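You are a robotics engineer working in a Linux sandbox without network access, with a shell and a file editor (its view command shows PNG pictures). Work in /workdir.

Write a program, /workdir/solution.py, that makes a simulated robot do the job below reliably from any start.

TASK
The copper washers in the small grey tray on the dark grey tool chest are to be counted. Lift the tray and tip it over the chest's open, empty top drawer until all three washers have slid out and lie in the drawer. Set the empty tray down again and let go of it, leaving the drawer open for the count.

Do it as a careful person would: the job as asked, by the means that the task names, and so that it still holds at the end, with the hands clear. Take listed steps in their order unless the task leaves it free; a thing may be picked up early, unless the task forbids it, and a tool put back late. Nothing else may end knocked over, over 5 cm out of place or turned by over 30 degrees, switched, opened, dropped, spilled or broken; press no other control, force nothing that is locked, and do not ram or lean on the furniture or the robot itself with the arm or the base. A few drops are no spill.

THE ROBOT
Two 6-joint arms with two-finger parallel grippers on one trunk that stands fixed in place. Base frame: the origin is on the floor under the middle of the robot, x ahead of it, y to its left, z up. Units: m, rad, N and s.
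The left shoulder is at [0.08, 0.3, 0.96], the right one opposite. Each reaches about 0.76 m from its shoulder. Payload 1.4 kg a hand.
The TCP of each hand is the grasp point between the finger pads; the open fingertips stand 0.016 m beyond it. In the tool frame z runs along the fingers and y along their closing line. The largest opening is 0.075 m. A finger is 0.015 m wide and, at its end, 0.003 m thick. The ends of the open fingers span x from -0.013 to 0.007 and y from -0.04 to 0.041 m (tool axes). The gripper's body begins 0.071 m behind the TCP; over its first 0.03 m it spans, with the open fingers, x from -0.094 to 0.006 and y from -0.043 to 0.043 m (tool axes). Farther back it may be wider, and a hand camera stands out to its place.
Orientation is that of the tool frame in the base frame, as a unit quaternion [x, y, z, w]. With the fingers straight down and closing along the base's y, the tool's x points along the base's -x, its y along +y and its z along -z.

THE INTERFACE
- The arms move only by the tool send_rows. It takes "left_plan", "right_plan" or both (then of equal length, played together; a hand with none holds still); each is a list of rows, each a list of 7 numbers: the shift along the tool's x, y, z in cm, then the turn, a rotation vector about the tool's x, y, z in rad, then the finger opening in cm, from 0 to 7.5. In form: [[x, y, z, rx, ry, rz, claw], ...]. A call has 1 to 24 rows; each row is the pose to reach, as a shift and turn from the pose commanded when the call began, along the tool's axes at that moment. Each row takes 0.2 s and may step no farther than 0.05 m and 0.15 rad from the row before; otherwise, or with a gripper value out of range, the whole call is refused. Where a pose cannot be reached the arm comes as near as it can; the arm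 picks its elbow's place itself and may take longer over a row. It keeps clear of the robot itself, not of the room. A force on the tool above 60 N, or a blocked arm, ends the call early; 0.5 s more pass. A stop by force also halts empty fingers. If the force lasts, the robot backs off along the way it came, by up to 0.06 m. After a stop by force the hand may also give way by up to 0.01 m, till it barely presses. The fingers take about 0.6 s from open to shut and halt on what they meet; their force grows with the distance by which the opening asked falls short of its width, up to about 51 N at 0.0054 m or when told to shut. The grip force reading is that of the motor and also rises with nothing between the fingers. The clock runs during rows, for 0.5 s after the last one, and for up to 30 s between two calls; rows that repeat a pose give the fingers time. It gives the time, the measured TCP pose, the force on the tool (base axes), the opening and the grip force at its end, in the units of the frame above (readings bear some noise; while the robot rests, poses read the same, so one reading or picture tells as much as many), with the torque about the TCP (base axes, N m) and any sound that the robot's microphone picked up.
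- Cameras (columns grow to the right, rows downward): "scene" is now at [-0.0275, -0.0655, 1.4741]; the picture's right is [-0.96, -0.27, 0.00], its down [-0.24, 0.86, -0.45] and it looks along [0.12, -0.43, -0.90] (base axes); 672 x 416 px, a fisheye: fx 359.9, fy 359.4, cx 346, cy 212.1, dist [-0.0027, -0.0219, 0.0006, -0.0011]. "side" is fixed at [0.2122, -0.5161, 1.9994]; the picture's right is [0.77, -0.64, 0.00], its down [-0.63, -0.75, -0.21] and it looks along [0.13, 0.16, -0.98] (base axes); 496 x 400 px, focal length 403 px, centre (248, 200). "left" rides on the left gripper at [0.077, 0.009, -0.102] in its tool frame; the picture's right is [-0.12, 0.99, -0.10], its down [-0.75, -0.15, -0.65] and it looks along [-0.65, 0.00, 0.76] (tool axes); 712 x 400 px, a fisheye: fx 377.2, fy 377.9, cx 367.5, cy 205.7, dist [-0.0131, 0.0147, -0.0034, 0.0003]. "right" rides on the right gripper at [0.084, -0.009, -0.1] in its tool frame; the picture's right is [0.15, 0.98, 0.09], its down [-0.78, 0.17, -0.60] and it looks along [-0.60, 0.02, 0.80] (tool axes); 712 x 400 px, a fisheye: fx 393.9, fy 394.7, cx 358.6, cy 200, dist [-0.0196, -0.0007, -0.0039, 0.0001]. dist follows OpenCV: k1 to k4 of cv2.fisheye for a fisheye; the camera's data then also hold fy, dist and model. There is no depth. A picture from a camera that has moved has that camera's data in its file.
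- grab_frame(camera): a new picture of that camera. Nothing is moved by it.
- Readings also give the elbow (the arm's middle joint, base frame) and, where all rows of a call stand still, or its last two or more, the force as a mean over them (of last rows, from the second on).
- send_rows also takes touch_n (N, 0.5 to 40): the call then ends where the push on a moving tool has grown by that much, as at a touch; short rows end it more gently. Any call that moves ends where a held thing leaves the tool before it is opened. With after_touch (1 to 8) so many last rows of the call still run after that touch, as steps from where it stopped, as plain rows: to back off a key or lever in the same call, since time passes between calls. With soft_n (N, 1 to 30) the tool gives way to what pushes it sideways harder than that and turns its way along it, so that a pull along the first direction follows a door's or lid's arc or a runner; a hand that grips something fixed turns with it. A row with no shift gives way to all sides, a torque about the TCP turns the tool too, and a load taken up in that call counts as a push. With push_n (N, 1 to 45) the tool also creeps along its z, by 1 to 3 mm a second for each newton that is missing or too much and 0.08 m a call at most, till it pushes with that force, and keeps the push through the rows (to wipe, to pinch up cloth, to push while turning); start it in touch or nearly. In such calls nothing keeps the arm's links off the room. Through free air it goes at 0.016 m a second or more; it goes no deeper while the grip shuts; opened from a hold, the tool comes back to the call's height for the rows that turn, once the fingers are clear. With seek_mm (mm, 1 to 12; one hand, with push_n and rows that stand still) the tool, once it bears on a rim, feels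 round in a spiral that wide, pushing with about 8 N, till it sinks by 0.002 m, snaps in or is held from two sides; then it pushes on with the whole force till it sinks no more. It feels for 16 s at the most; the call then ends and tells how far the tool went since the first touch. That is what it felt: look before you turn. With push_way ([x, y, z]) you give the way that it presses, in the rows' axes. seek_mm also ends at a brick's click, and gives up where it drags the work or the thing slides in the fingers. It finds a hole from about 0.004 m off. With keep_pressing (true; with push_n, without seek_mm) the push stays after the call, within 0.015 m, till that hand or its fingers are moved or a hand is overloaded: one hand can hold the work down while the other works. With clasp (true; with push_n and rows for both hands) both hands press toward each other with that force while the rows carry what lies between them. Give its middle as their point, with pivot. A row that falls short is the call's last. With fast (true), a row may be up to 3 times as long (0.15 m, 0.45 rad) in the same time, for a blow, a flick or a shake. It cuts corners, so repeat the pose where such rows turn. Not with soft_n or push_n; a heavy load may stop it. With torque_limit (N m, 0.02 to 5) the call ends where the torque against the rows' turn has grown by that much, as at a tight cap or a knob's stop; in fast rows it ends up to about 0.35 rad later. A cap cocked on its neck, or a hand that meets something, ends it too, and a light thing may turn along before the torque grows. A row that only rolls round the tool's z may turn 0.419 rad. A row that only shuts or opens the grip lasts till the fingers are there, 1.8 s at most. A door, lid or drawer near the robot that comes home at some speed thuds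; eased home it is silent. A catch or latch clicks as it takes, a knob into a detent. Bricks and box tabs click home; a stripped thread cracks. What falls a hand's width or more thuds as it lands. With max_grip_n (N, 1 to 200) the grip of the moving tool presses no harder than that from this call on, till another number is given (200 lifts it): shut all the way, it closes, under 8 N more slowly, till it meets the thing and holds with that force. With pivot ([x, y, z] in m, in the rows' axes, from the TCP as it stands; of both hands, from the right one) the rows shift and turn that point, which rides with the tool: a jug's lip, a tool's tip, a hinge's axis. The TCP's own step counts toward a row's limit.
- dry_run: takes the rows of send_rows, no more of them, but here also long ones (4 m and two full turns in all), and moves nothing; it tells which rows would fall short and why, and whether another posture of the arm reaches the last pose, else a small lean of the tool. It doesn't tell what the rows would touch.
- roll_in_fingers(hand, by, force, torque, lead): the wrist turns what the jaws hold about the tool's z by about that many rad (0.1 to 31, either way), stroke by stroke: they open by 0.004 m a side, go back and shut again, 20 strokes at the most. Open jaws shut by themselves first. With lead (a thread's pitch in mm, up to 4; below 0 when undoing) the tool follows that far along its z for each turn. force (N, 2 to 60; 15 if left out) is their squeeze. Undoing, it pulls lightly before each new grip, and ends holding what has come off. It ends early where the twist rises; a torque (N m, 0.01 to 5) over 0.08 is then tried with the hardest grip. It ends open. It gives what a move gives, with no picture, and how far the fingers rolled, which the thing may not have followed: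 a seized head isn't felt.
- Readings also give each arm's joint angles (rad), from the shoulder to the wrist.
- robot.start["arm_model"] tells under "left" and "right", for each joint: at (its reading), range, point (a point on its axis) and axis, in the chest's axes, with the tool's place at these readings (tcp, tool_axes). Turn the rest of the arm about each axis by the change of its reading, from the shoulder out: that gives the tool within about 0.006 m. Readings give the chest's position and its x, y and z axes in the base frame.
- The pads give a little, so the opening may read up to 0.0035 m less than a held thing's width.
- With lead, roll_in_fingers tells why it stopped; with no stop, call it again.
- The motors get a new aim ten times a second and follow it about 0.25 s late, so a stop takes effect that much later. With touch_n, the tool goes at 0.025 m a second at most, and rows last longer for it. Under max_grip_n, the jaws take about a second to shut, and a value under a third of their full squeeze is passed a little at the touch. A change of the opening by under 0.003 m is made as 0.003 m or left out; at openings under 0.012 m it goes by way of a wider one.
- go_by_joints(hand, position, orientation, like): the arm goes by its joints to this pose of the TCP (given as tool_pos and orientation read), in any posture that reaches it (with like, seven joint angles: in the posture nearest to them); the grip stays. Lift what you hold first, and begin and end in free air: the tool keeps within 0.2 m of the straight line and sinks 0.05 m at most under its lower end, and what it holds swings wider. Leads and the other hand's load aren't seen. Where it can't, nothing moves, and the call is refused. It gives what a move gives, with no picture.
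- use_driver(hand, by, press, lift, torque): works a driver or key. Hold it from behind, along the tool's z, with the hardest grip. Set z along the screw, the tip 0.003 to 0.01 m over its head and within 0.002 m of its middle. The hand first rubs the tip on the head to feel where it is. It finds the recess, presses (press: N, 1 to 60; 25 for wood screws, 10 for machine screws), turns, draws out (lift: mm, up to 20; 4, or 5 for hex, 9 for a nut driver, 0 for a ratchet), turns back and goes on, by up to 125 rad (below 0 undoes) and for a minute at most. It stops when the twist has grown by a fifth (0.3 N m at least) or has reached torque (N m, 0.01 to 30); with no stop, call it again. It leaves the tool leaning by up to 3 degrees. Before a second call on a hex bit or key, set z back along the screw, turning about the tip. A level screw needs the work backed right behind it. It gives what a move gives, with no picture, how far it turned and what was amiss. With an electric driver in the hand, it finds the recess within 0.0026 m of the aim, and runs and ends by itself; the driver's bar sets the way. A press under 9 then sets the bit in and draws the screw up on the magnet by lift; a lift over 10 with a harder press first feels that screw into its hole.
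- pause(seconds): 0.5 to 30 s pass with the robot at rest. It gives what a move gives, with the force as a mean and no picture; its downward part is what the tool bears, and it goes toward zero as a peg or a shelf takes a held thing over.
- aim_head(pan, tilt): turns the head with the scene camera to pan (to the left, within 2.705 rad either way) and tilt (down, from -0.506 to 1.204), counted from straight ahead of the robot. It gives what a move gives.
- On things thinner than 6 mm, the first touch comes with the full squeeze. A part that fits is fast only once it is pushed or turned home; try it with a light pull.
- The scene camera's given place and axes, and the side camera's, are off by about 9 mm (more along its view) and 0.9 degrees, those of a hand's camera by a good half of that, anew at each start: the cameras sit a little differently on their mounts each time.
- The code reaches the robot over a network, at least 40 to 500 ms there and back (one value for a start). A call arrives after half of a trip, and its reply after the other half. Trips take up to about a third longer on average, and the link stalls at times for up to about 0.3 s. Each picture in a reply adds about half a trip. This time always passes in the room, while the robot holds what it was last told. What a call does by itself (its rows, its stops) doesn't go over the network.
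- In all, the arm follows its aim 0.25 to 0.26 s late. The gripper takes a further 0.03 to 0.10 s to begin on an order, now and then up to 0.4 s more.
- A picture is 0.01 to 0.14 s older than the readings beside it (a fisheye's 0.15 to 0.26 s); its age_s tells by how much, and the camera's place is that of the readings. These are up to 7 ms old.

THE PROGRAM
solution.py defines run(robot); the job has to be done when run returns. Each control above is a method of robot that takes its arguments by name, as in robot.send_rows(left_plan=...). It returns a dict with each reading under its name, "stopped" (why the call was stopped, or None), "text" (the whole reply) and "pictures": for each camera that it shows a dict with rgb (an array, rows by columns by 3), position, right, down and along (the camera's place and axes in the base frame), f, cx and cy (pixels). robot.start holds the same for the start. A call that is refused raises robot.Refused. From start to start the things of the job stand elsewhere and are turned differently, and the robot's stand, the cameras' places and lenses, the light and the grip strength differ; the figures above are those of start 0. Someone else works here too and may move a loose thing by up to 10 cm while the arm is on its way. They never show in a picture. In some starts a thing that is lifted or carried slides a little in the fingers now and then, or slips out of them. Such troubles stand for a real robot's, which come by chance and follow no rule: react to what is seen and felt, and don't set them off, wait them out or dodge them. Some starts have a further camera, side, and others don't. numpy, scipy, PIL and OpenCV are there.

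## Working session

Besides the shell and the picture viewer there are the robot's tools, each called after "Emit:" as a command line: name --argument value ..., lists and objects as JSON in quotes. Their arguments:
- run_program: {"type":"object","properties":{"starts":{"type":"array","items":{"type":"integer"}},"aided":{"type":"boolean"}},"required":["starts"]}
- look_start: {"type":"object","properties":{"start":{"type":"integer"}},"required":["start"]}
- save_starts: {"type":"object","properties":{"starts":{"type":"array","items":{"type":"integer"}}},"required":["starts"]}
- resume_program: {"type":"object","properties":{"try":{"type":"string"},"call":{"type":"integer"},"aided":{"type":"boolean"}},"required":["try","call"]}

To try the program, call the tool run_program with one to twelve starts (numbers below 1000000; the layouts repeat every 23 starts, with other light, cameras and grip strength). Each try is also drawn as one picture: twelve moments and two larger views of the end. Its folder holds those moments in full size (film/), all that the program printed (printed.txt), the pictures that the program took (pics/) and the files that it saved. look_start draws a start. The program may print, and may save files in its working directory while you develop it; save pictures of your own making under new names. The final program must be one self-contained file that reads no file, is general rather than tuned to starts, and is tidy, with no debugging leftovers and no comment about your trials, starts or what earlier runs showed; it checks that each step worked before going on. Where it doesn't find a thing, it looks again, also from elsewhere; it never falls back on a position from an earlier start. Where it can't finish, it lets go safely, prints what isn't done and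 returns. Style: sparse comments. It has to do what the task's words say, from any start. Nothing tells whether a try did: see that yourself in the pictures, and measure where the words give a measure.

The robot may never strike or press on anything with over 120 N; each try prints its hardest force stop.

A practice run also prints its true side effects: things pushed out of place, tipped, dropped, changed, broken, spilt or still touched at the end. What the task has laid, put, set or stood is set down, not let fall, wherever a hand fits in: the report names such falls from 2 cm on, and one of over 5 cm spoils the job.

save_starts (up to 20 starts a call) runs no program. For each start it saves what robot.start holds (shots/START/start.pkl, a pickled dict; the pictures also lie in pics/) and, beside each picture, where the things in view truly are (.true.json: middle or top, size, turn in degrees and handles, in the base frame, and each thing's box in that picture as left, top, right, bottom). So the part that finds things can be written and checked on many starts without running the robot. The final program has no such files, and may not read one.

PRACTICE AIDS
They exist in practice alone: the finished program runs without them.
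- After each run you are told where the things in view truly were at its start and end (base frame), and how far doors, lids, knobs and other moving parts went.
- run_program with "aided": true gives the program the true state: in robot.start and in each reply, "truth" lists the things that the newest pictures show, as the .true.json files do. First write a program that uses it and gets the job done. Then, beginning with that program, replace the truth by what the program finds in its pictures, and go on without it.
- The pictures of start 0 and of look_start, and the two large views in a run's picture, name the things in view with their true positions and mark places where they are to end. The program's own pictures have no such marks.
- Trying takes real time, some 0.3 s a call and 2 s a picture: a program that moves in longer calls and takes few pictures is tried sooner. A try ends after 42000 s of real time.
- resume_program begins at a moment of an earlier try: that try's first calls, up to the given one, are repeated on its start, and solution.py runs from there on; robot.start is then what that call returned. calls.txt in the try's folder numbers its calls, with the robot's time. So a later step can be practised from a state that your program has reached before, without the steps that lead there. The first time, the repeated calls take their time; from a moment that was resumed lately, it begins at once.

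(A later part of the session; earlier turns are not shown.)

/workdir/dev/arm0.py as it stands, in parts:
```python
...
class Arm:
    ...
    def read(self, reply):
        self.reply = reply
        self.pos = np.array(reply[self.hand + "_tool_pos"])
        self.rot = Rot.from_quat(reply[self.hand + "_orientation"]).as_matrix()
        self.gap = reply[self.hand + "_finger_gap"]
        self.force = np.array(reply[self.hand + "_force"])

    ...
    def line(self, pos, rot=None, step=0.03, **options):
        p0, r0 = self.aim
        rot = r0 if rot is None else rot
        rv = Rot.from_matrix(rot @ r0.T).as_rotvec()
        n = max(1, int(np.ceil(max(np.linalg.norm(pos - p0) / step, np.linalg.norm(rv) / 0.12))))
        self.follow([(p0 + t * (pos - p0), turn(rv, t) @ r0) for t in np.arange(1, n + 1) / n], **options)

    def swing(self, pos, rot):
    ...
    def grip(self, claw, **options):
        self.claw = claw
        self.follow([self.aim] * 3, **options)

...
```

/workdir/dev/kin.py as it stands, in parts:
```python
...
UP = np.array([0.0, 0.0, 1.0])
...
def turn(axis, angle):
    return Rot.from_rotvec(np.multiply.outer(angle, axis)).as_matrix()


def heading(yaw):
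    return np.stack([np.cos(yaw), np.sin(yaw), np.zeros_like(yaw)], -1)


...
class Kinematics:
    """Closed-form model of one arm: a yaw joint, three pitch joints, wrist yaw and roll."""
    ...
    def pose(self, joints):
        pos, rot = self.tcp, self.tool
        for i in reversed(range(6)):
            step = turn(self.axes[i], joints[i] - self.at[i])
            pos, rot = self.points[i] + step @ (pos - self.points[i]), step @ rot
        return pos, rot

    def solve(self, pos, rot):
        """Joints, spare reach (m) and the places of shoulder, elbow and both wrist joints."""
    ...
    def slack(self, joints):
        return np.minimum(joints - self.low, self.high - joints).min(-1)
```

View /workdir/dev/m.png

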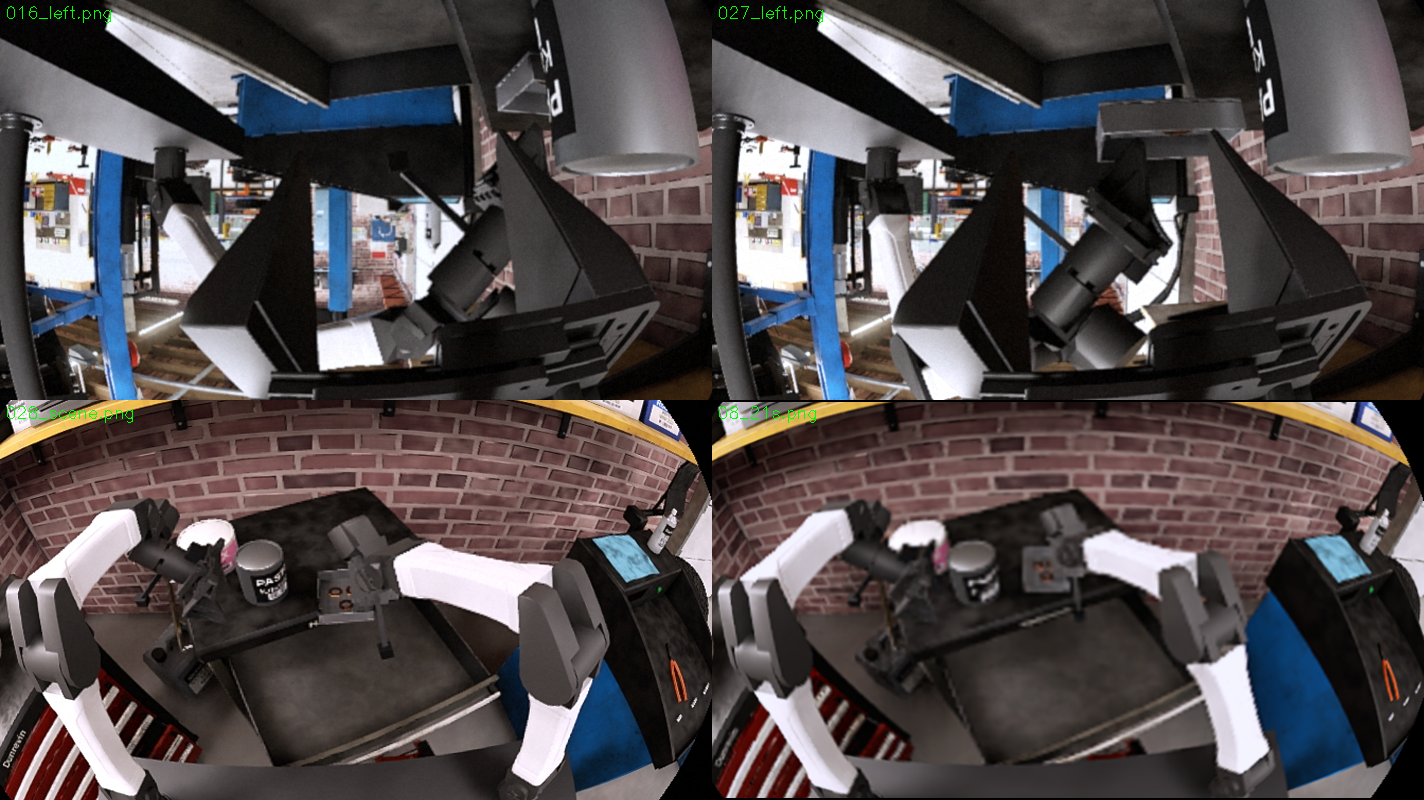

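```bash
cd /workdir && cat > dev/cam.py <<'E'
import numpy as np, cv2, json, pickle
from kin import *
np.set_printoptions(precision=4,suppress=True,linewidth=200)
class Picture:
    def __init__(self, data):
        self.rgb = np.asarray(data["rgb"], np.uint8)
        self.origin = np.array(data["position"], float)
        self.axes = Rot.from_matrix(np.array([data["right"], data["down"], data["along"]], float).T).as_matrix()
        self.focal = np.array([data["f"], data.get("fy", data["f"])], float)
        self.centre = np.array([data["cx"], data["cy"]], float)
        self.fisheye = data.get("model") == "fisheye"
        self.dist = np.array(data["dist"], float) if self.fisheye else np.zeros(4)
    def radius(self, angle):
        if not self.fisheye:
            return np.tan(np.minimum(angle, 1.5))
        return angle * np.polyval([*self.dist[::-1], 1.0], np.minimum(angle, 1.3) ** 2)
    def project(self, points):
        local = (points - self.origin) @ self.axes
        off = np.hypot(local[..., 0], local[..., 1]) + 1e-12
        return local[..., :2] * (self.radius(np.arctan2(off, local[..., 2])) / off)[..., None] * self.focal + self.centre
    def rays(self, pixels):
        flat = (np.asarray(pixels, float) - self.centre) / self.focal
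        off = np.linalg.norm(flat, axis=-1, keepdims=True) + 1e-12
        table = np.linspace(0, 1.5, 1500)
        angle = np.interp(off, np.maximum.accumulate(self.radius(table)), table)
        return np.concatenate([flat / off * np.sin(angle), np.cos(angle)], -1) @ self.axes.T
    def on_level(self, pixels, height):
        rays = self.rays(pixels)
        return self.origin + rays * ((height - self.origin[2]) / np.minimum(rays[..., 2:], -1e-3))
def load_start(s):
    d=pickle.load(open(f'/workdir/shots/{s}/start.pkl','rb'))
    T={}
    import glob
    for f in glob.glob(f'/workdir/shots/{s}/pics/*.true.json'):
        for t in json.load(open(f))['things']: T[t['name']]=t
    return d,T
def load_data(png):
    d=json.load(open(png[:-4]+'.json')); d['rgb']=cv2.imread(png)[...,::-1].copy(); return d
def load_pic(png):
    return Picture(load_data(png))
def rectify(pic,P):
    uv=pic.project(P).astype(np.float32)
    return cv2.remap(pic.rgb,uv[...,0],uv[...,1],cv2.INTER_LINEAR)
E
cd dev && python3 - <<'E'
from cam import *
def grid(c,yaw,z,xs,ys):
    X,Y=np.meshgrid(xs,ys); return c*[1,1,0]+X[...,None]*heading(yaw)+Y[...,None]*heading(yaw+np.pi/2)+z*UP
xs=np.arange(-.35,.35,.001); ys=np.arange(.3,-.3,-.001)
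out=[]
for cam in('scene','side'):
  row=[]
  for mode in (0,1):
    acc=[]
    for s in range(40):
        d,T=load_start(s)
        if 'grey chest first drawer' not in T: continue
        di=T['grey chest first drawer inside']; yaw=np.radians(di['yaw']); c=np.array(di['top']); now=T['grey chest first drawer']['now']
        if mode==0: P=grid(c+now*heading(yaw+np.pi/2),yaw,c[2]+.151,xs,ys)
        else: P=grid(c,yaw,c[2]+.09,xs,ys)
        acc.append(rectify(Picture(d['pictures'][cam]),P))
    im=np.median(acc,0); im=(255*(im/255)**.6).astype(np.uint8)[...,::-1].copy()
    for i in range(50,700,100): cv2.line(im,(i,0),(i,8),(0,255,0)); cv2.line(im,(i,296),(i,304),(0,255,0))
    for i in range(0,600,50): cv2.line(im,(346,i),(354,i),(0,255,0))
    row.append(im)
  out.append(np.hstack(row))
cv2.imwrite('m.png',np.vstack(out))
E
```

```text
(no output)
```

View /workdir/dev/m.png

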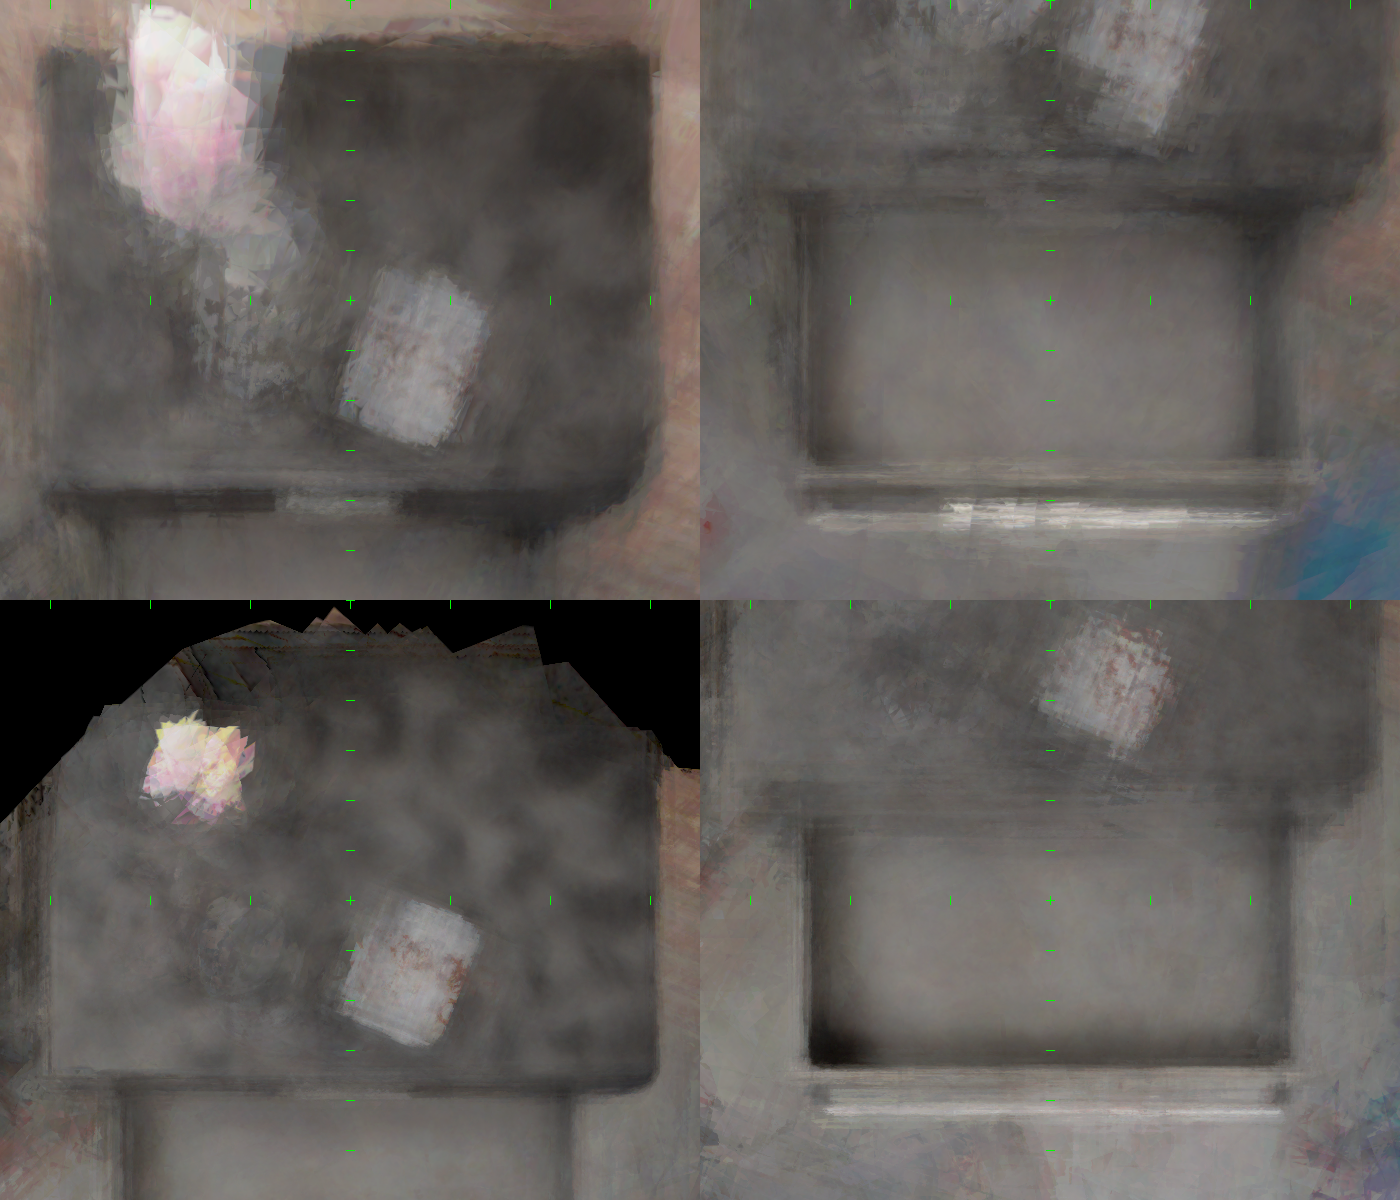

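```bash
cd /workdir && cat > dev/exp2.py <<'E'

def run(robot):
    L = Arm(robot, 'left')
    robot.aim_head(pan=0.6, tilt=0.85)
    cam = robot.grab_frame(camera='scene')['pictures']['scene']['position']
    L.claw = 0.3
    log = []
    p = np.array([0.36, 0.10, 1.1])
    z = heading(np.array(-0.85))
    v = p - 0.09*z - cam; v -= z*(v@z); v /= np.linalg.norm(v)
    for k, y in enumerate((v, np.cross(z, -v), -v)):
        rot = np.stack([np.cross(y, z), y, z], -1)
        if L.kin.slack(L.kin.solve(p, rot)[0]) < 0:
            print('skip', k, L.kin.solve(p, rot)[0]); continue
        L.swing(p, rot)
        L.grip(0.3)
        log.append((L.pos, L.rot, robot.grab_frame(camera='scene')['pictures']['scene']))
        if k == 1:
            L.grip(4)
            log.append((L.pos, L.rot, robot.grab_frame(camera='scene')['pictures']['scene']))
    pickle.dump(log, open('log.pkl', 'wb'))
E
cat dev/kin.py dev/arm0.py dev/exp2.py > solution.py
```

```text
(no output)
```

Emit:
run_program --starts '[0]' --aided true

```text
start 0: the program ran to its end; ended at 8 s after 5 calls; force stops 0; side effects: none; picture: runs/004_start0/film.png
truly, at the start (base frame, m): bolt tray middle [0.303, -0.782, 0.858], turned -90.0 degrees; grey chest first drawer inside top [0.324, -0.59, 0.692], turned -158.0 degrees; sealing washer middle [0.303, -0.762, 0.849], turned -90.0 degrees; sealing washer middle [0.321, -0.802, 0.849], turned -90.0 degrees; sealing washer middle [0.283, -0.802, 0.849], turned -90.0 degrees; grey chest first drawer middle [0.309, -0.552, 0.718], slid to 0.262 (shut 0.0, open 0.312)
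truly, at the end (base frame, m): bolt tray middle [0.303, -0.782, 0.858], turned -90.0 degrees; grey chest first drawer inside top [0.324, -0.59, 0.692], turned -158.0 degrees; sealing washer middle [0.303, -0.762, 0.849], turned -90.0 degrees; sealing washer middle [0.321, -0.802, 0.849], turned -90.0 degrees; sealing washer middle [0.283, -0.802, 0.849], turned -90.0 degrees; grey chest first drawer middle [0.309, -0.552, 0.718], slid to 0.262 (shut 0.0, open 0.312)
truly, parts that move: grey chest first drawer slides from 0 (shut) to 312 (open) mm: 262 at the start, 262 to 262 on the way, 262 at the end
goal [ 0.23 -0.44  2.55 -0.53  0.95  0.95] 0.30616349404146576 0.5093191374127013
left 6.3 err [ 2.9  1.8 -0.9] [0.3 0.6 0.5] [4.5 0.3 2.3] 0.0041 0.0 None []
left 7.6 err [ 2.8  1.8 -1.4] [0.4 0.6 0.5] [3.1 0.4 0.4] 0.0041 0.1 None []
skip 1 [ 0.27000217 -0.31413733  2.74674731 -0.86197212  0.99075766  2.51580014]
skip 2 [ 0.54291529 -0.49833174  2.79540025 -0.72643065  1.26367078 -2.19658884]
```

```bash
cd /workdir && sed -i 's/(v, np.cross(z, -v), -v)/(v, np.cross(z, v))/' dev/exp2.py && cat dev/kin.py dev/arm0.py dev/exp2.py > solution.py
```

```text
(no output)
```

Emit:
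run_program --starts '[0]' --aided true

```text
start 0: the program ran to its end; ended at 14 s after 10 calls; force stops 0; side effects: none; picture: runs/005_start0/film.png
truly, at the start (base frame, m): bolt tray middle [0.303, -0.782, 0.858], turned -90.0 degrees; grey chest first drawer inside top [0.324, -0.59, 0.692], turned -158.0 degrees; sealing washer middle [0.303, -0.762, 0.849], turned -90.0 degrees; sealing washer middle [0.321, -0.802, 0.849], turned -90.0 degrees; sealing washer middle [0.283, -0.802, 0.849], turned -90.0 degrees; grey chest first drawer middle [0.309, -0.552, 0.718], slid to 0.262 (shut 0.0, open 0.312)
truly, at the end (base frame, m): bolt tray middle [0.303, -0.782, 0.858], turned -90.0 degrees; grey chest first drawer inside top [0.324, -0.59, 0.692], turned -158.0 degrees; sealing washer middle [0.303, -0.762, 0.849], turned -90.0 degrees; sealing washer middle [0.321, -0.802, 0.849], turned -90.0 degrees; sealing washer middle [0.283, -0.802, 0.849], turned -90.0 degrees; grey chest first drawer middle [0.309, -0.552, 0.718], slid to 0.262 (shut 0.0, open 0.312)
truly, parts that move: grey chest first drawer slides from 0 (shut) to 312 (open) mm: 262 at the start, 262 to 262 on the way, 262 at the end
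goal [ 0.23 -0.44  2.55 -0.53  0.95  0.95] 0.30616577871137807 0.509309432274303
left 6.3 err [ 2.9  1.5 -0.1] [0.3 0.4 0.5] [ 1.  -1.1  3.1] 0.0041 0.0 None []
left 7.5 err [ 2.5  1.2 -0.4] [0.4 0.2 0.4] [ 2.6 -0.1  0.6] 0.0041 0.1 None []
goal [ 0.49 -0.6   2.58 -0.41  1.22 -0.63] 0.3141040461112301 0.47571005556811263
left 10.9 err [1.7 0.1 2.7] [-0.2 -0.2 -0.3] [ 3.6 -0.8  2.3] 0.0041 0.1 None []
left 12.2 err [1.7 0.1 2.7] [-0.3 -0.1 -0.3] [ 2.5 -0.1  1. ] 0.0041 0.2 None []
left 13.9 err [1.5 0.1 2.1] [-0.2  0.  -0.3] [ 2.9 -0.3 -0.5] 0.04 0.0 None []
```

```bash
cd /workdir/dev && D=$(ls -d ../runs/*start0 | tail -1); find $D -name '*.pkl'; python3 - $(find $D .. -name log.pkl | head -1) <<'E'
from cam import *
import sys
log=pickle.load(open(sys.argv[1],'rb'))
out=[]
for k,(p,R,d) in enumerate(log):
    pic=Picture(d)
    zs=np.arange(.04,-.30,-.0005); a=np.arange(-.14,.11,.0005) if k==0 else np.arange(-.11,.11,.0005)
    A,Z=np.meshgrid(a,zs)
    L=np.stack([A,0*A,Z],-1) if k==0 else np.stack([0*A-.044,A,Z],-1)
    im=rectify(pic,p+L@R.T); im=(255*(im/255)**.6).astype(np.uint8)[...,::-1].copy()
    for z in np.arange(0,-.3,-.02):
        for x in np.arange(-.14,.11,.02):
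            cv2.circle(im,(int(round((x-a[0])/.0005)),int(round((.04-z)/.0005))),2 if abs(x)<1e-6 or abs(z%.1)<1e-6 or abs(z%.1-.1)<1e-6 else 1,(0,255,0),-1)
    out.append(im)
cv2.imwrite('m.png',np.hstack(out))
E
```

```text
../runs/005_start0/log.pkl
```

View /workdir/dev/m.png

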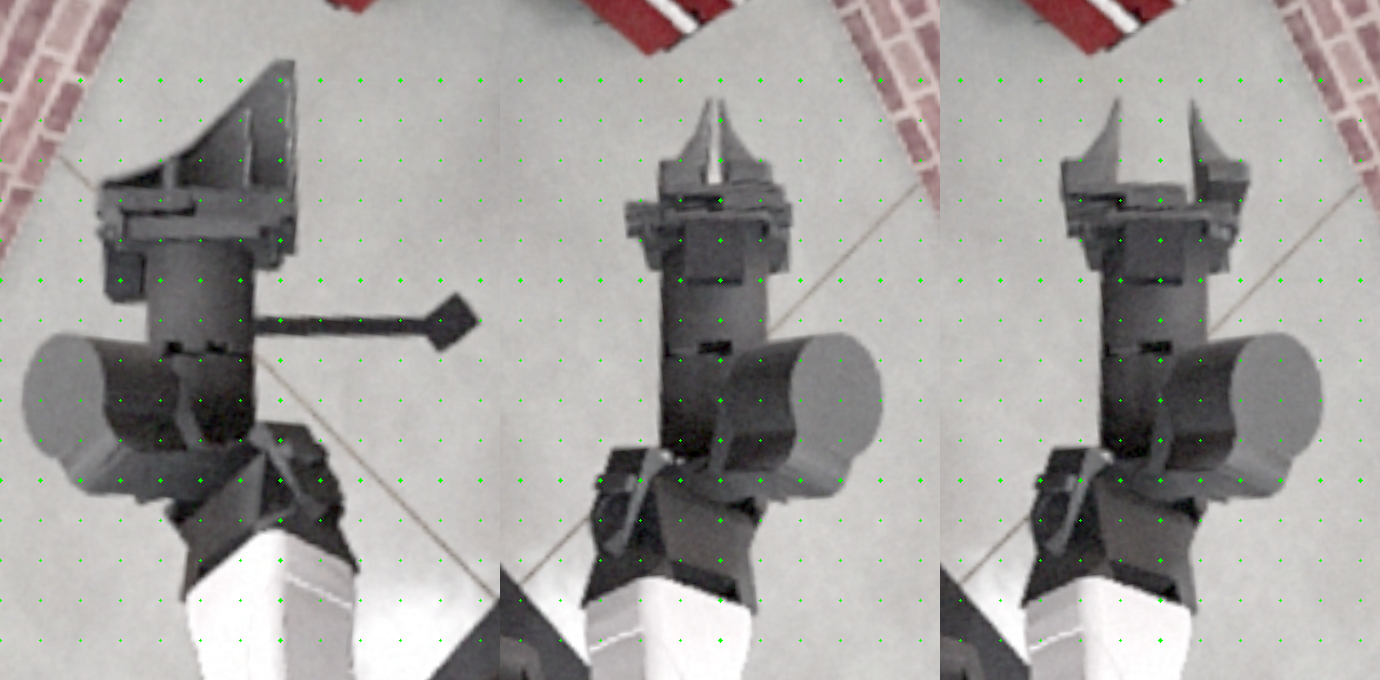

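```bash
cd /workdir/dev && python3 - <<'E'
from cam import *
out=[]
for s,cam in((8,'scene'),(17,'scene'),(11,'scene'),(3,'side')):
    d,T=load_start(s); pic=Picture(d['pictures'][cam])
    di=T['grey chest first drawer inside']; yaw=np.radians(di['yaw']); c=np.array(di['top']); now=T['grey chest first drawer']['now']
    R=turn(UP,yaw); W=lambda p:c+np.array(p,float)@R.T
    uv=pic.project(W([0,-.03,.08])); k=2.6 if s!=11 else 2.9
    o=uv-np.array([350,270])/k
    im=cv2.warpAffine(pic.rgb,np.array([[k,0,-k*o[0]],[0,k,-k*o[1]]]),(700,540),flags=cv2.INTER_CUBIC)
    im=(255*(im/255)**.55).astype(np.uint8)[...,::-1].copy()
    def pts(ps,col):
        for p in ps:
            for sg in(1,-1):
                q=(pic.project(W(np.array(p)*[sg,1,1]))-o)*k; cv2.circle(im,tuple(int(round(v)) for v in q),2,col,-1)
    pts([(.25,-.165,.10),(.25,-.18,.10)],(0,255,0)); pts([(.235,-.21,.071)],(0,0,255)); pts([(.24,-.165,0),(.24,0,0),(.24,.1,0)],(255,255,0)); pts([(.245,-.1,.09),(.245,0,.09)],(0,255,255))
    pts([(.305,now-.19,.151),(.305,now+.255,.151),(.1,now-.19,.151),(.1,now-.19,.115)],(255,0,255))
    out.append(im)
cv2.imwrite('m.png',np.vstack([np.hstack(out[:2]),np.hstack(out[2:])]))
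d,T=load_start(4); pic=Picture(d['pictures']['scene'])
for z in(.89,.9): print(pic.on_level([(105,395-0),(546,345),(545,245),(330,246),(200,245)],z))
E
```

```text
[[-0.1213  0.4069  0.89  ]
 [-0.0398 -0.3754  0.89  ]
 [ 0.1433 -0.394   0.89  ]
 [ 0.1653 -0.0061  0.89  ]
 [ 0.1696  0.2063  0.89  ]]
[[-0.1188  0.3997  0.9   ]
 [-0.0388 -0.3689  0.9   ]
 [ 0.1411 -0.3871  0.9   ]
 [ 0.1627 -0.006   0.9   ]
 [ 0.167   0.2027  0.9   ]]
```

View /workdir/dev/m.png

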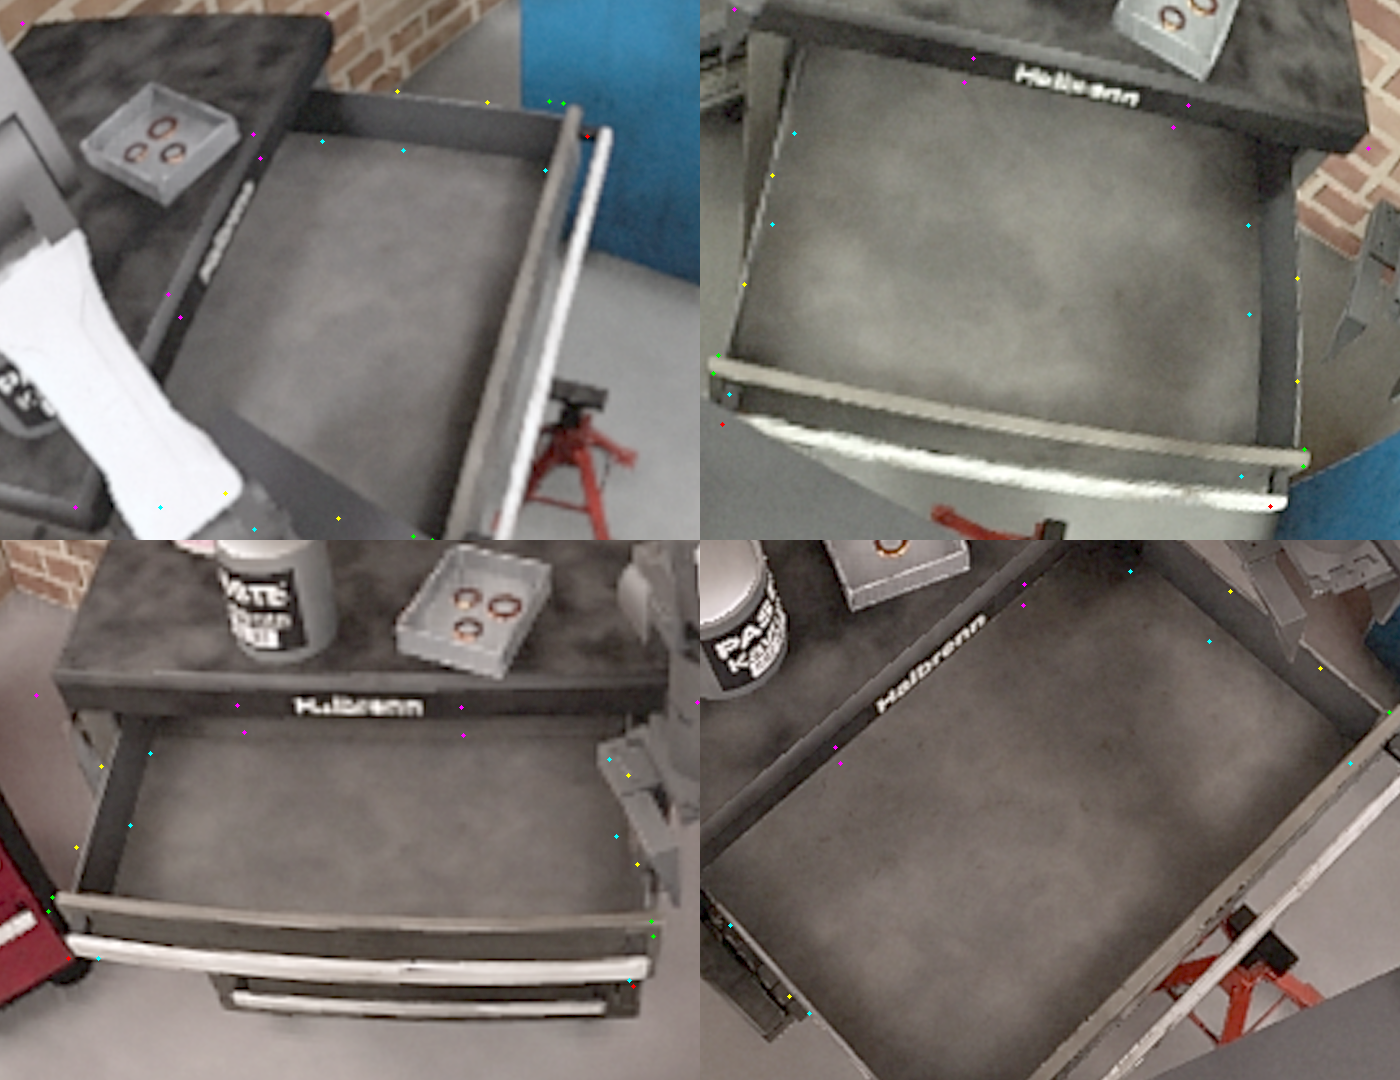

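```bash
cd /workdir/dev && cat > geo0.py <<'E'
from cam import *
def tool_axes(yaw, lean):
    z = heading(yaw) * np.sin(lean) - UP * np.cos(lean)
    y = heading(yaw + np.pi / 2)
    return np.stack([np.cross(y, z), y, z], -1)
HAND=np.array([(0,0,.004,.012),(-.015,0,-.025,.022)]+[(x,y,-.068,.022) for x in(-.078,-.044,-.01) for y in(-.027,.027)]+[(-.075,0,-.095,.02)]+[(-.044,0,z,.033) for z in(-.1,-.13,-.165)]+[(.088,0,-.11,.02),(.04,0,-.118,.008)])
TRAY=np.array([(x,y,z) for x in(-.065,0,.065) for y in(-.05,0,.05) for z in(0,.03)])
def spheres(kin,p,R):
    q,spare,J=kin.solve(p,R)
    sh,el,kn,wr=np.moveaxis(J,-2,0)
    link=(wr-kn)/kin.links[2]; across=np.cross(UP,sh-kin.base)/kin.offset; hinge=np.cross(across,link)
    C=np.concatenate([p[...,None,:]+HAND[:,:3]@np.swapaxes(R,-1,-2),np.stack([wr-.06*hinge,wr-.055*hinge-.045*link,kn,.75*kn+.25*el,.5*kn+.5*el,.25*kn+.75*el,el],-2)],-2)
    return q,spare,C,np.r_[HAND[:,3],.042,.04,.048,.035,.035,.04,.055]
def boxd(P,lo,hi):
    d=np.maximum(np.array(lo)-P,P-np.array(hi)); return np.linalg.norm(np.maximum(d,0),axis=-1)+np.minimum(d.max(-1),0)
def world(T,kin):
    di=T['grey chest first drawer inside']; yaw=np.radians(di['yaw']); c=np.array(di['top']); now=T['grey chest first drawer']['now'] if 'grey chest first drawer' in T else .25
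    R=turn(UP,yaw)
    def f(P,floor=True):
        L=(P-c)@R; L[...,0]=np.abs(L[...,0])
        ds=[boxd(L,(-1,now-.19,-1),(.305,1,.151)),boxd(L,(.238,-.18,-1),(.25,1,.09)),boxd(L,(-1,-.22,-1),(.25,-.165,.1)),boxd(P,(-.1,-.39,.84),(.16,.39,.895)),boxd(P,kin.base-(.05,.05,.1),kin.base+(.06,.05,.05))]
        if floor: ds.append(L[...,2])
        return np.min(ds,0)
    return c,R,now,f
E
cat > s1.py <<'E'
from geo0 import *
import sys
rng=np.random.default_rng(0)
alpha,theta,lipz=np.radians(float(sys.argv[1])),np.radians(float(sys.argv[2])),float(sys.argv[3])
for s in (0,1,2,3,5,7,8,11,18,20,21,22):
    d,T=load_start(s); tc=np.array(T['bolt tray']['centre']); ty=np.radians(T['bolt tray']['yaw'])
    kin=Kinematics(d,'left' if tc[1]>.1 else 'right'); c,Rd,now,f=world(T,kin)
    for side in(-1,1):
        g=np.array([-.03,side*.0485,.024]); G=tool_axes(np.array(0.),alpha)
        Rt=turn(UP,ty); q,sp,_=kin.solve(tc-[0,0,.015]+Rt@g,Rt@G)
        lip=np.array([.065,-side*.05,.03])
        lo=np.array([-np.pi,0,-.16,-.12]);hi=np.array([np.pi,np.pi/2,.16,now-.22])
        X=rng.uniform(lo,hi,(20000,4))
        for it in range(5):
            dirn=heading(-side*X[:,1]); Rt=Rd@turn(UP,X[:,0])@Rot.from_rotvec(np.cross(UP,dirn)*theta).as_matrix()
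            pt=c+np.c_[X[:,2:],np.full(len(X),lipz)]@Rd.T-Rt@lip
            qq,spare,C,r=spheres(kin,pt+Rt@g,Rt@G)
            cl=np.minimum((f(C)-r).min(-1),f(pt[:,None]+TRAY@np.swapaxes(Rt,-1,-2),False).min(-1))
            sc=np.minimum(cl,np.minimum(kin.slack(qq)/4,spare*2))
            o=np.argsort(-sc); b=o[0]; best=(sc[b].round(3),np.degrees(X[b,:2]).round(),X[b,2:].round(2),qq[b].round(2),'z',(Rd.T@(Rt@G)[b][:,2]).round(2))
            X=np.clip(np.repeat(X[o[:40]],50,0)+rng.normal(size=(2000,4))*(hi-lo)*.04/(it+1),lo,hi)
        print(s,side,'spare',sp.round(3),*best)
E
python3 s1.py 48 130 0.035
```

```text
0 -1 spare 0.165 0.029 [-13.  10.] [-0.09  0.01] [-1.2   1.04  1.99  0.65  0.15  1.16] z [-0.99 -0.07 -0.13]
0 1 spare 0.109 0.028 [12. 11.] [-0.08 -0.12] [-1.25  0.97  2.26 -0.61  0.15  1.95] z [-0.98  0.13 -0.13]
1 -1 spare 0.133 0.029 [173.   9.] [ 0.09 -0.11] [-1.41  1.05  1.91  0.7   0.15  0.92] z [ 0.98  0.16 -0.13]
1 1 spare 0.118 0.029 [-14.   9.] [-0.12 -0.05] [-0.57  1.11  1.74  0.81  2.99 -0.93] z [-0.86  0.49 -0.13]
2 -1 spare 0.07 0.029 [-180.    9.] [ 0.14 -0.11] [ 0.65  1.33  1.22  1.11  2.99 -0.92] z [ 0.95  0.27 -0.13]
2 1 spare 0.029 0.029 [-1.  9.] [-0.11 -0.1 ] [ 0.08  1.13  1.72 -0.2   0.15  1.94] z [-0.95  0.28 -0.13]
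3 -1 spare 0.069 0.029 [-171.   10.] [ 0.13 -0.06] [ 0.91  1.25  1.43  1.    2.99 -0.9 ] z [ 0.89  0.44 -0.13]
3 1 spare 0.017 0.029 [13.  9.] [-0.09 -0.12] [0.24 1.22 1.5  0.94 0.15 0.92] z [-0.99  0.05 -0.13]
5 -1 spare 0.037 0.029 [-175.    8.] [ 0.11 -0.11] [ 0.76  1.27  1.4   0.01  2.99 -1.93] z [ 0.94  0.33 -0.13]
5 1 spare 0.012 0.028 [-8.  7.] [-0.11 -0.11] [0.19 1.28 1.37 0.07 0.15 1.89] z [-0.93  0.35 -0.13]
7 -1 spare 0.165 0.029 [-13.   8.] [-0.06  0.01] [-1.05  1.    2.09  0.51  2.99 -1.21] z [-0.99 -0.02 -0.13]
7 1 spare 0.109 0.02 [ 8. 28.] [ 0.16 -0.04] [-0.31  1.16  1.67  1.2   3.03 -0.32] z [-0.76  0.64 -0.07]
8 -1 spare 0.127 0.004 [154.  13.] [-0.15 -0.06] [-2.19  1.15  2.52  0.65  0.33  0.2 ] z [ 0.99 -0.06 -0.12]
8 1 spare 0.197 0.006 [-68.  31.] [ 0.13 -0.11] [ 0.2   1.6   0.52  1.27  3.08 -0.91] z [ 0.52  0.85 -0.06]
11 -1 spare -0.023 0.014 [-44.  28.] [ 0.15 -0.03] [-0.29  1.39  1.06  1.44  0.1   1.19] z [-0.99 -0.09 -0.07]
11 1 spare -0.104 0.015 [47. 29.] [ 0.16 -0.12] [-0.3   1.21  1.51 -0.39  0.1   2.  ] z [-1.    0.06 -0.07]
18 -1 spare 0.082 0.029 [-169.    9.] [ 0.12 -0.05] [ 0.95  1.25  1.45  0.97  2.99 -0.91] z [ 0.88  0.46 -0.13]
18 1 spare 0.02 0.029 [11.  9.] [-0.09 -0.1 ] [0.22 1.23 1.5  0.93 0.15 0.92] z [-0.99  0.09 -0.13]
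20 -1 spare 0.179 0.028 [180.  12.] [ 0.1 -0.1] [-1.45  0.93  2.39 -0.71  0.15  1.94] z [ 0.92  0.36 -0.13]
20 1 spare 0.159 0.028 [ 2. 16.] [-0.16 -0.09] [-0.63  1.03  1.95  0.79  2.99 -0.73] z [-0.9   0.42 -0.12]
21 -1 spare 0.121 0.029 [-180.    9.] [ 0.15 -0.09] [-0.89  1.08  1.86  0.72  2.99 -0.93] z [ 0.96  0.26 -0.13]
21 1 spare 0.078 0.029 [-5.  9.] [-0.11 -0.11] [-1.68  1.02  2.04  0.6   0.15  0.92] z [-0.92  0.36 -0.13]
22 -1 spare 0.027 0.029 [-173.    9.] [ 0.11 -0.09] [ 0.81  1.23  1.46 -0.03  2.99 -1.94] z [ 0.92  0.37 -0.13]
22 1 spare -0.005 0.029 [-6.  8.] [-0.11 -0.1 ] [ 0.22  1.22  1.48 -0.03  0.15  1.94] z [-0.93  0.35 -0.13]
```

```bash
cd /workdir/dev && cat > plan0.py <<'E'

def plan_pour(kin,c,Rd,now,f,g,G,side,q0,tips,lipz=0.03,seed=0):
    rng=np.random.default_rng(seed)
    lip=np.array([.065,-side*.05,.03])
    lo=np.array([-np.pi,0.1,-.17,-.12,lipz]);hi=np.array([np.pi,np.pi/2,.17,now-.23,.25])
    def ev(X,theta):
        dirn=heading(-side*X[:,1]); Rt=Rd@turn(UP,X[:,0])@Rot.from_rotvec(np.cross(UP,dirn)*theta).as_matrix()
        pt=c+X[:,2:]@Rd.T-Rt@lip
        q,spare,C,r=spheres(kin,pt+Rt@g,Rt@G)
        cl=np.minimum((f(C)-r).min(-1),f(pt[:,None]+TRAY@np.swapaxes(Rt,-1,-2),False).min(-1))
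        cost=(np.maximum(0,.04-cl)/.01)**2+(np.maximum(0,.25-kin.slack(q))/.08)**2+(np.maximum(0,.02-spare)/.005)**2
        if theta>1.4: cost+=((X[:,4]-lipz)/.012)**2
        return q,cost,cl
    pools=[]
    for th in tips:
        h=hi.copy(); h[4]=lipz+.06 if th>1.4 else .25
        X=rng.uniform(lo,h,(6000,5)); pools.append(X[np.argsort(ev(X,th)[1])[:400]])
    for it in range(14):
        E=[ev(X,th) for X,th in zip(pools,tips)]
        tot,prev,back=np.zeros(1),q0[None],[]
        for q,cost,_ in E:
            m=tot[None]+3*((q[:,None]-prev[None])**2).sum(-1); back.append(m.argmin(1)); tot=m.min(1)+cost; prev=q
        i=tot.argmin(); idx=[]
        for b in back[::-1]: idx.insert(0,i); i=b[i]
        best=[X[i] for X,i in zip(pools,idx)]; Q=np.array([e[0][i] for e,i in zip(E,idx)]); cl=np.array([e[2][i] for e,i in zip(E,idx)])
        sc=np.array([.3,.3,.04,.03,.02])*.82**it; common=rng.normal(size=(300,5))*sc; common[0]=0
        pools=[np.clip(b+common,lo-[9,0,0,0,0],hi+[9,0,0,0,0]) for b in best]
    return tot.min(),np.array(best),Q,cl
E
cat > s2.py <<'E'
from geo0 import *
exec(open('plan0.py').read())
import sys,time
tips=np.radians([20,45,70,90,105,120,135])
for s in (0,3,5,7,8,11,21):
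  for al in (35,48,60):
    alpha=np.radians(al)
    d,T=load_start(s); tc=np.array(T['bolt tray']['centre']); ty=np.radians(T['bolt tray']['yaw'])
    kin=Kinematics(d,'left' if tc[1]>.1 else 'right'); c,Rd,now,f=world(T,kin)
    for side in(-1,1):
        g=np.array([-.03,side*.0485,.024]); G=tool_axes(np.array(0.),alpha)
        Rt=turn(UP,ty); sp=kin.solve(tc-[0,0,.015]+Rt@g,Rt@G)[1]; q0=kin.solve(tc+[0,0,.03]+Rt@g-.17*Rd[:,1],Rt@G)[0]
        t=time.time();cost,X,Q,cl=plan_pour(kin,c,Rd,now,f,g,G,side,q0,tips)
        print(s,al,side,'spare %.3f cost %.1f cl %.3f'%(sp,cost,cl.min()),'lip',X[3:,4].round(3),'psi,delta',np.degrees(X[-1,:2]).round(),Q[-1].round(2),round(time.time()-t,1))
E
python3 s2.py
```

```text
0 35 -1 spare 0.115 cost 62.2 cl -0.008 lip [0.031 0.031 0.05  0.082] psi,delta [-64.  23.] [-2.24  1.39  2.26  1.43  0.61 -0.02] 1.2
0 35 1 spare 0.064 cost 69.2 cl -0.020 lip [0.03  0.03  0.043 0.072] psi,delta [-105.   19.] [0.15 1.46 2.29 1.33 2.56 0.07] 1.1
0 48 -1 spare 0.165 cost 15.5 cl 0.023 lip [0.03  0.03  0.03  0.044] psi,delta [-153.    6.] [-0.51  1.11  1.86  0.55  3.09 -1.13] 1.1
0 48 1 spare 0.109 cost 23.3 cl 0.013 lip [0.03  0.03  0.03  0.062] psi,delta [-72.  26.] [ 0.3   1.19  2.24  1.29  2.74 -0.31] 1.2
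0 60 -1 spare 0.207 cost 3.1 cl 0.038 lip [0.03  0.03  0.03  0.033] psi,delta [167.  22.] [-0.52  1.08  1.73  0.97  2.87 -0.64] 1.2
0 60 1 spare 0.147 cost 4.0 cl 0.037 lip [0.03  0.03  0.03  0.034] psi,delta [22. 19.] [-1.31  0.89  2.29 -0.52  0.26  1.83] 1.2
3 35 -1 spare 0.020 cost 84.0 cl -0.006 lip [0.03  0.03  0.049 0.091] psi,delta [-51.  13.] [-0.55  1.39  2.13  1.65  0.43 -0.26] 1.2
3 35 1 spare -0.029 cost 91.9 cl -0.021 lip [0.03  0.03  0.048 0.079] psi,delta [-139.   11.] [1.11 1.47 2.11 1.66 2.77 0.36] 1.2
3 48 -1 spare 0.069 cost 15.7 cl 0.030 lip [0.03  0.03  0.03  0.046] psi,delta [-25.  12.] [0.29 1.17 1.66 0.69 0.04 1.35] 1.2
3 48 1 spare 0.017 cost 14.6 cl 0.030 lip [0.03  0.03  0.03  0.046] psi,delta [11. 12.] [0.2  1.17 1.66 0.67 0.04 1.07] 1.2
3 60 -1 spare 0.110 cost 2.7 cl 0.037 lip [0.03  0.03  0.03  0.035] psi,delta [175.  15.] [ 0.86  1.08  1.71  0.69  2.89 -1.04] 1.2
3 60 1 spare 0.055 cost 3.4 cl 0.037 lip [0.03  0.03  0.03  0.034] psi,delta [18. 16.] [ 0.24  0.97  2.02 -0.24  0.26  1.76] 1.2
5 35 -1 spare -0.015 cost 171.8 cl -0.009 lip [0.033 0.03  0.031 0.09 ] psi,delta [-173.    6.] [ 0.62  1.83  0.73 -1.85  2.91  2.37] 1.2
5 35 1 spare -0.038 cost 168.4 cl -0.005 lip [0.03  0.03  0.033 0.1  ] psi,delta [-42.   6.] [-0.29  2.05  0.24 -1.71  0.21 -2.23] 1.2
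5 48 -1 spare 0.037 cost 15.7 cl 0.029 lip [0.032 0.03  0.031 0.046] psi,delta [-181.   11.] [ 0.79  1.32  1.31  0.18  3.1  -1.77] 1.2
5 48 1 spare 0.012 cost 15.5 cl 0.029 lip [0.03  0.03  0.031 0.046] psi,delta [-2.  9.] [0.18 1.32 1.29 0.27 0.05 1.72] 1.2
5 60 -1 spare 0.078 cost 4.8 cl 0.033 lip [0.032 0.03  0.03  0.037] psi,delta [180.  12.] [ 0.77  1.21  1.42  0.14  2.87 -1.81] 1.2
5 60 1 spare 0.053 cost 4.3 cl 0.033 lip [0.031 0.03  0.03  0.036] psi,delta [-5.  9.] [0.18 1.24 1.35 0.27 0.26 1.75] 1.2
7 35 -1 spare 0.116 cost 68.4 cl -0.021 lip [0.031 0.034 0.047 0.07 ] psi,delta [-58.  19.] [-0.04  1.45  2.29  1.32  2.54  0.06] 1.2
7 35 1 spare 0.064 cost 73.1 cl -0.011 lip [0.031 0.03  0.03  0.078] psi,delta [-98.  29.] [-2.34  1.4   2.27  1.43  0.64  0.04] 1.2
7 48 -1 spare 0.165 cost 17.1 cl 0.029 lip [0.03  0.033 0.031 0.046] psi,delta [-19.  10.] [-1.07  1.01  2.12  0.34  3.1  -1.37] 1.2
7 48 1 spare 0.109 cost 23.9 cl 0.011 lip [0.031 0.036 0.035 0.062] psi,delta [-23.  15.] [-0.07  1.16  1.95  1.4   2.97 -0.01] 1.2
7 60 -1 spare 0.208 cost 3.4 cl 0.037 lip [0.03  0.03  0.03  0.035] psi,delta [182.  14.] [-1.81  1.1   1.68  1.07  0.33  0.65] 1.2
7 60 1 spare 0.148 cost 4.6 cl 0.032 lip [0.03  0.03  0.03  0.037] psi,delta [13. 13.] [-1.    0.86  2.33 -0.41  2.88 -1.78] 1.2
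8 35 -1 spare 0.087 cost 91.4 cl -0.019 lip [0.03  0.051 0.046 0.068] psi,delta [-146.   22.] [ 0.97  1.41  2.25  1.3   2.17 -0.13] 1.2
8 35 1 spare 0.150 cost 91.6 cl -0.008 lip [0.041 0.041 0.031 0.078] psi,delta [179.  28.] [-1.98  1.35  2.19  1.46  0.86  0.15] 1.2
8 48 -1 spare 0.127 cost 54.6 cl -0.007 lip [0.03  0.032 0.054 0.043] psi,delta [-140.   19.] [ 1.07  1.25  2.14  1.3   1.99 -0.25] 1.2
8 48 1 spare 0.197 cost 37.8 cl 0.001 lip [0.03  0.033 0.045 0.054] psi,delta [-115.   10.] [ 0.43  1.3   1.44  1.45  3.05 -0.41] 1.2
8 60 -1 spare 0.163 cost 24.8 cl 0.016 lip [0.03  0.03  0.034 0.066] psi,delta [-136.   12.] [-0.01  0.72  2.4  -0.11  2.89 -1.87] 1.2
8 60 1 spare 0.237 cost 17.3 cl 0.008 lip [0.03  0.03  0.041 0.043] psi,delta [-73.  27.] [ 0.37  1.19  1.4   1.19  2.9  -0.59] 1.2
11 35 -1 spare -0.061 cost 118.1 cl -0.018 lip [0.035 0.06  0.063 0.068] psi,delta [-50.  37.] [ 0.16  1.85  0.61 -1.55  0.42 -2.07] 1.2
11 35 1 spare -0.139 cost 84.1 cl -0.005 lip [0.037 0.055 0.038 0.068] psi,delta [-37.  34.] [ 0.9   1.78  0.76 -1.61  2.72  2.13] 1.2
11 48 -1 spare -0.023 cost 37.9 cl 0.021 lip [0.035 0.035 0.038 0.057] psi,delta [-27.  16.] [-0.33  1.3   1.29  1.38  0.05  0.93] 1.2
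11 48 1 spare -0.104 cost 62.8 cl 0.014 lip [0.045 0.052 0.045 0.059] psi,delta [-82.  19.] [ 0.82  1.17  1.49  0.85  3.12 -1.44] 1.2
11 60 -1 spare 0.010 cost 21.6 cl 0.024 lip [0.03  0.034 0.035 0.047] psi,delta [-47.  29.] [-0.34  1.24  1.26  1.3   0.23  1.26] 1.2
11 60 1 spare -0.073 cost 10.1 cl 0.023 lip [0.03  0.03  0.033 0.043] psi,delta [47. 30.] [-0.35  1.12  1.57 -0.21  0.22  1.87] 1.2
21 35 -1 spare 0.070 cost 56.9 cl -0.009 lip [0.03  0.03  0.049 0.08 ] psi,delta [-73.  29.] [-2.33  1.39  2.26  1.44  0.65  0.06] 1.2
21 35 1 spare 0.030 cost 61.2 cl -0.020 lip [0.03  0.03  0.047 0.07 ] psi,delta [-112.   22.] [-0.03  1.45  2.28  1.32  2.49  0.01] 1.2
21 48 -1 spare 0.121 cost 14.2 cl 0.029 lip [0.03  0.03  0.03  0.045] psi,delta [178.  12.] [-0.9   1.04  2.03  0.44  3.1  -1.06] 1.2
21 48 1 spare 0.078 cost 14.6 cl 0.030 lip [0.03  0.03  0.03  0.046] psi,delta [ 3. 12.] [-1.57  1.05  1.96  0.49  0.04  1.06] 1.2
21 60 -1 spare 0.163 cost 2.7 cl 0.037 lip [0.03  0.03  0.03  0.034] psi,delta [158.  18.] [-0.89  1.01  1.89  0.76  2.87 -0.8 ] 1.2
21 60 1 spare 0.118 cost 3.7 cl 0.037 lip [0.03  0.03  0.03  0.035] psi,delta [16. 15.] [-1.56  0.98  1.96  0.64  0.27  0.93] 1.3
```

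```bash
cd /workdir && cat > dev/exp3.py <<'E'

def run(robot):
    T = {t['name']: t for t in robot.start['truth']}
    tray = T['bolt tray']; tc = np.array(tray['centre']); yaw = np.radians(tray['yaw']); top = tray['foot_top_z'][0]
    hand = 'left' if tc[1] > .1 else 'right'
    A = Arm(robot, hand); B = Arm(robot, 'left' if hand == 'right' else 'right')
    kin = A.kin
    c, Rd, now, f = world(T, kin)
    for arm in (A, B):
        if arm.pos[2] < .98: arm.line(np.r_[arm.pos[:2], 1.0])
    B.swing(B.kin.base + [.2, np.sign(B.kin.base[1])*.08, .1], tool_axes(np.array(np.sign(B.kin.base[1])*.4), .5))
    robot.aim_head(pan=float(np.arctan2(c[1], c[0])), tilt=1.0)
    side = -1; alpha = np.radians(55)
    g = np.array([-.03, side*.0485, .023]); G = tool_axes(np.array(0.), alpha); Rt = turn(UP, yaw)
    gp = np.r_[tc[:2], top] + Rt@g; rot = Rt@G
    A.claw = 3.0
    A.swing(gp + [0,0,.08] - .05*Rt[:,0], rot)
    A.line(gp + [0,0,.05], step=.01)
    robot.grab_frame(camera=hand)
    A.line(A.aim[0] + gp - A.pos, step=.01)
    A.line(A.aim[0] + gp - A.pos, step=.01)
    print('off', A.pos - gp)
    A.grip(0)
    robot.grab_frame(camera=hand)
    def show(cam='scene'):
        r = robot.grab_frame(camera=cam); print('   ', [(t['centre'], t['tilt']) for t in r['truth'] if t['name'] in ('bolt tray', 'sealing washer')])
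    A.line(gp + [0,0,.06], step=.012)
    out = gp + [0,0,.06] - .17*Rd[:,1]
    A.line(out, step=.025)
    show()
    q0 = kin.solve(out, rot)[0]
    tips = np.radians([20,45,70,90,100,110,120,130])
    cost, X, Q, cl = plan_pour(kin, c, Rd, now, f, g, G, side, q0, tips)
    print(cost, X.round(2), Q.round(2), cl.round(3))
    for t, q in zip(tips, Q):
        A.swing(*kin.pose(q))
        if t > 1.5: print(np.degrees(t), A.reply[hand + '_joint angles'], [l for l in A.reply['text'].split('\n') if 'sound' in l or 'hear' in l]); show()
    show(hand)
    for q in [*Q[-2::-1], q0]:
        A.swing(*kin.pose(q))
    show()
    A.line(gp + [0,0,.06], step=.025)
    A.line(gp + [0,0,-.015], step=.005, touch_n=4)
    print(A.reply['text'])
    A.aim = A.pos, A.rot
    A.grip(3.0)
    A.line(gp + [0,0,.08], step=.015)
    A.line(out + [0,0,.05])
    show()
E
(cat dev/kin.py dev/arm0.py; tail -n +2 dev/geo0.py; cat dev/plan0.py dev/exp3.py) > solution.py; sed -i "s/^        print('goal'.*$//" solution.py
```

```text
(no output)
```

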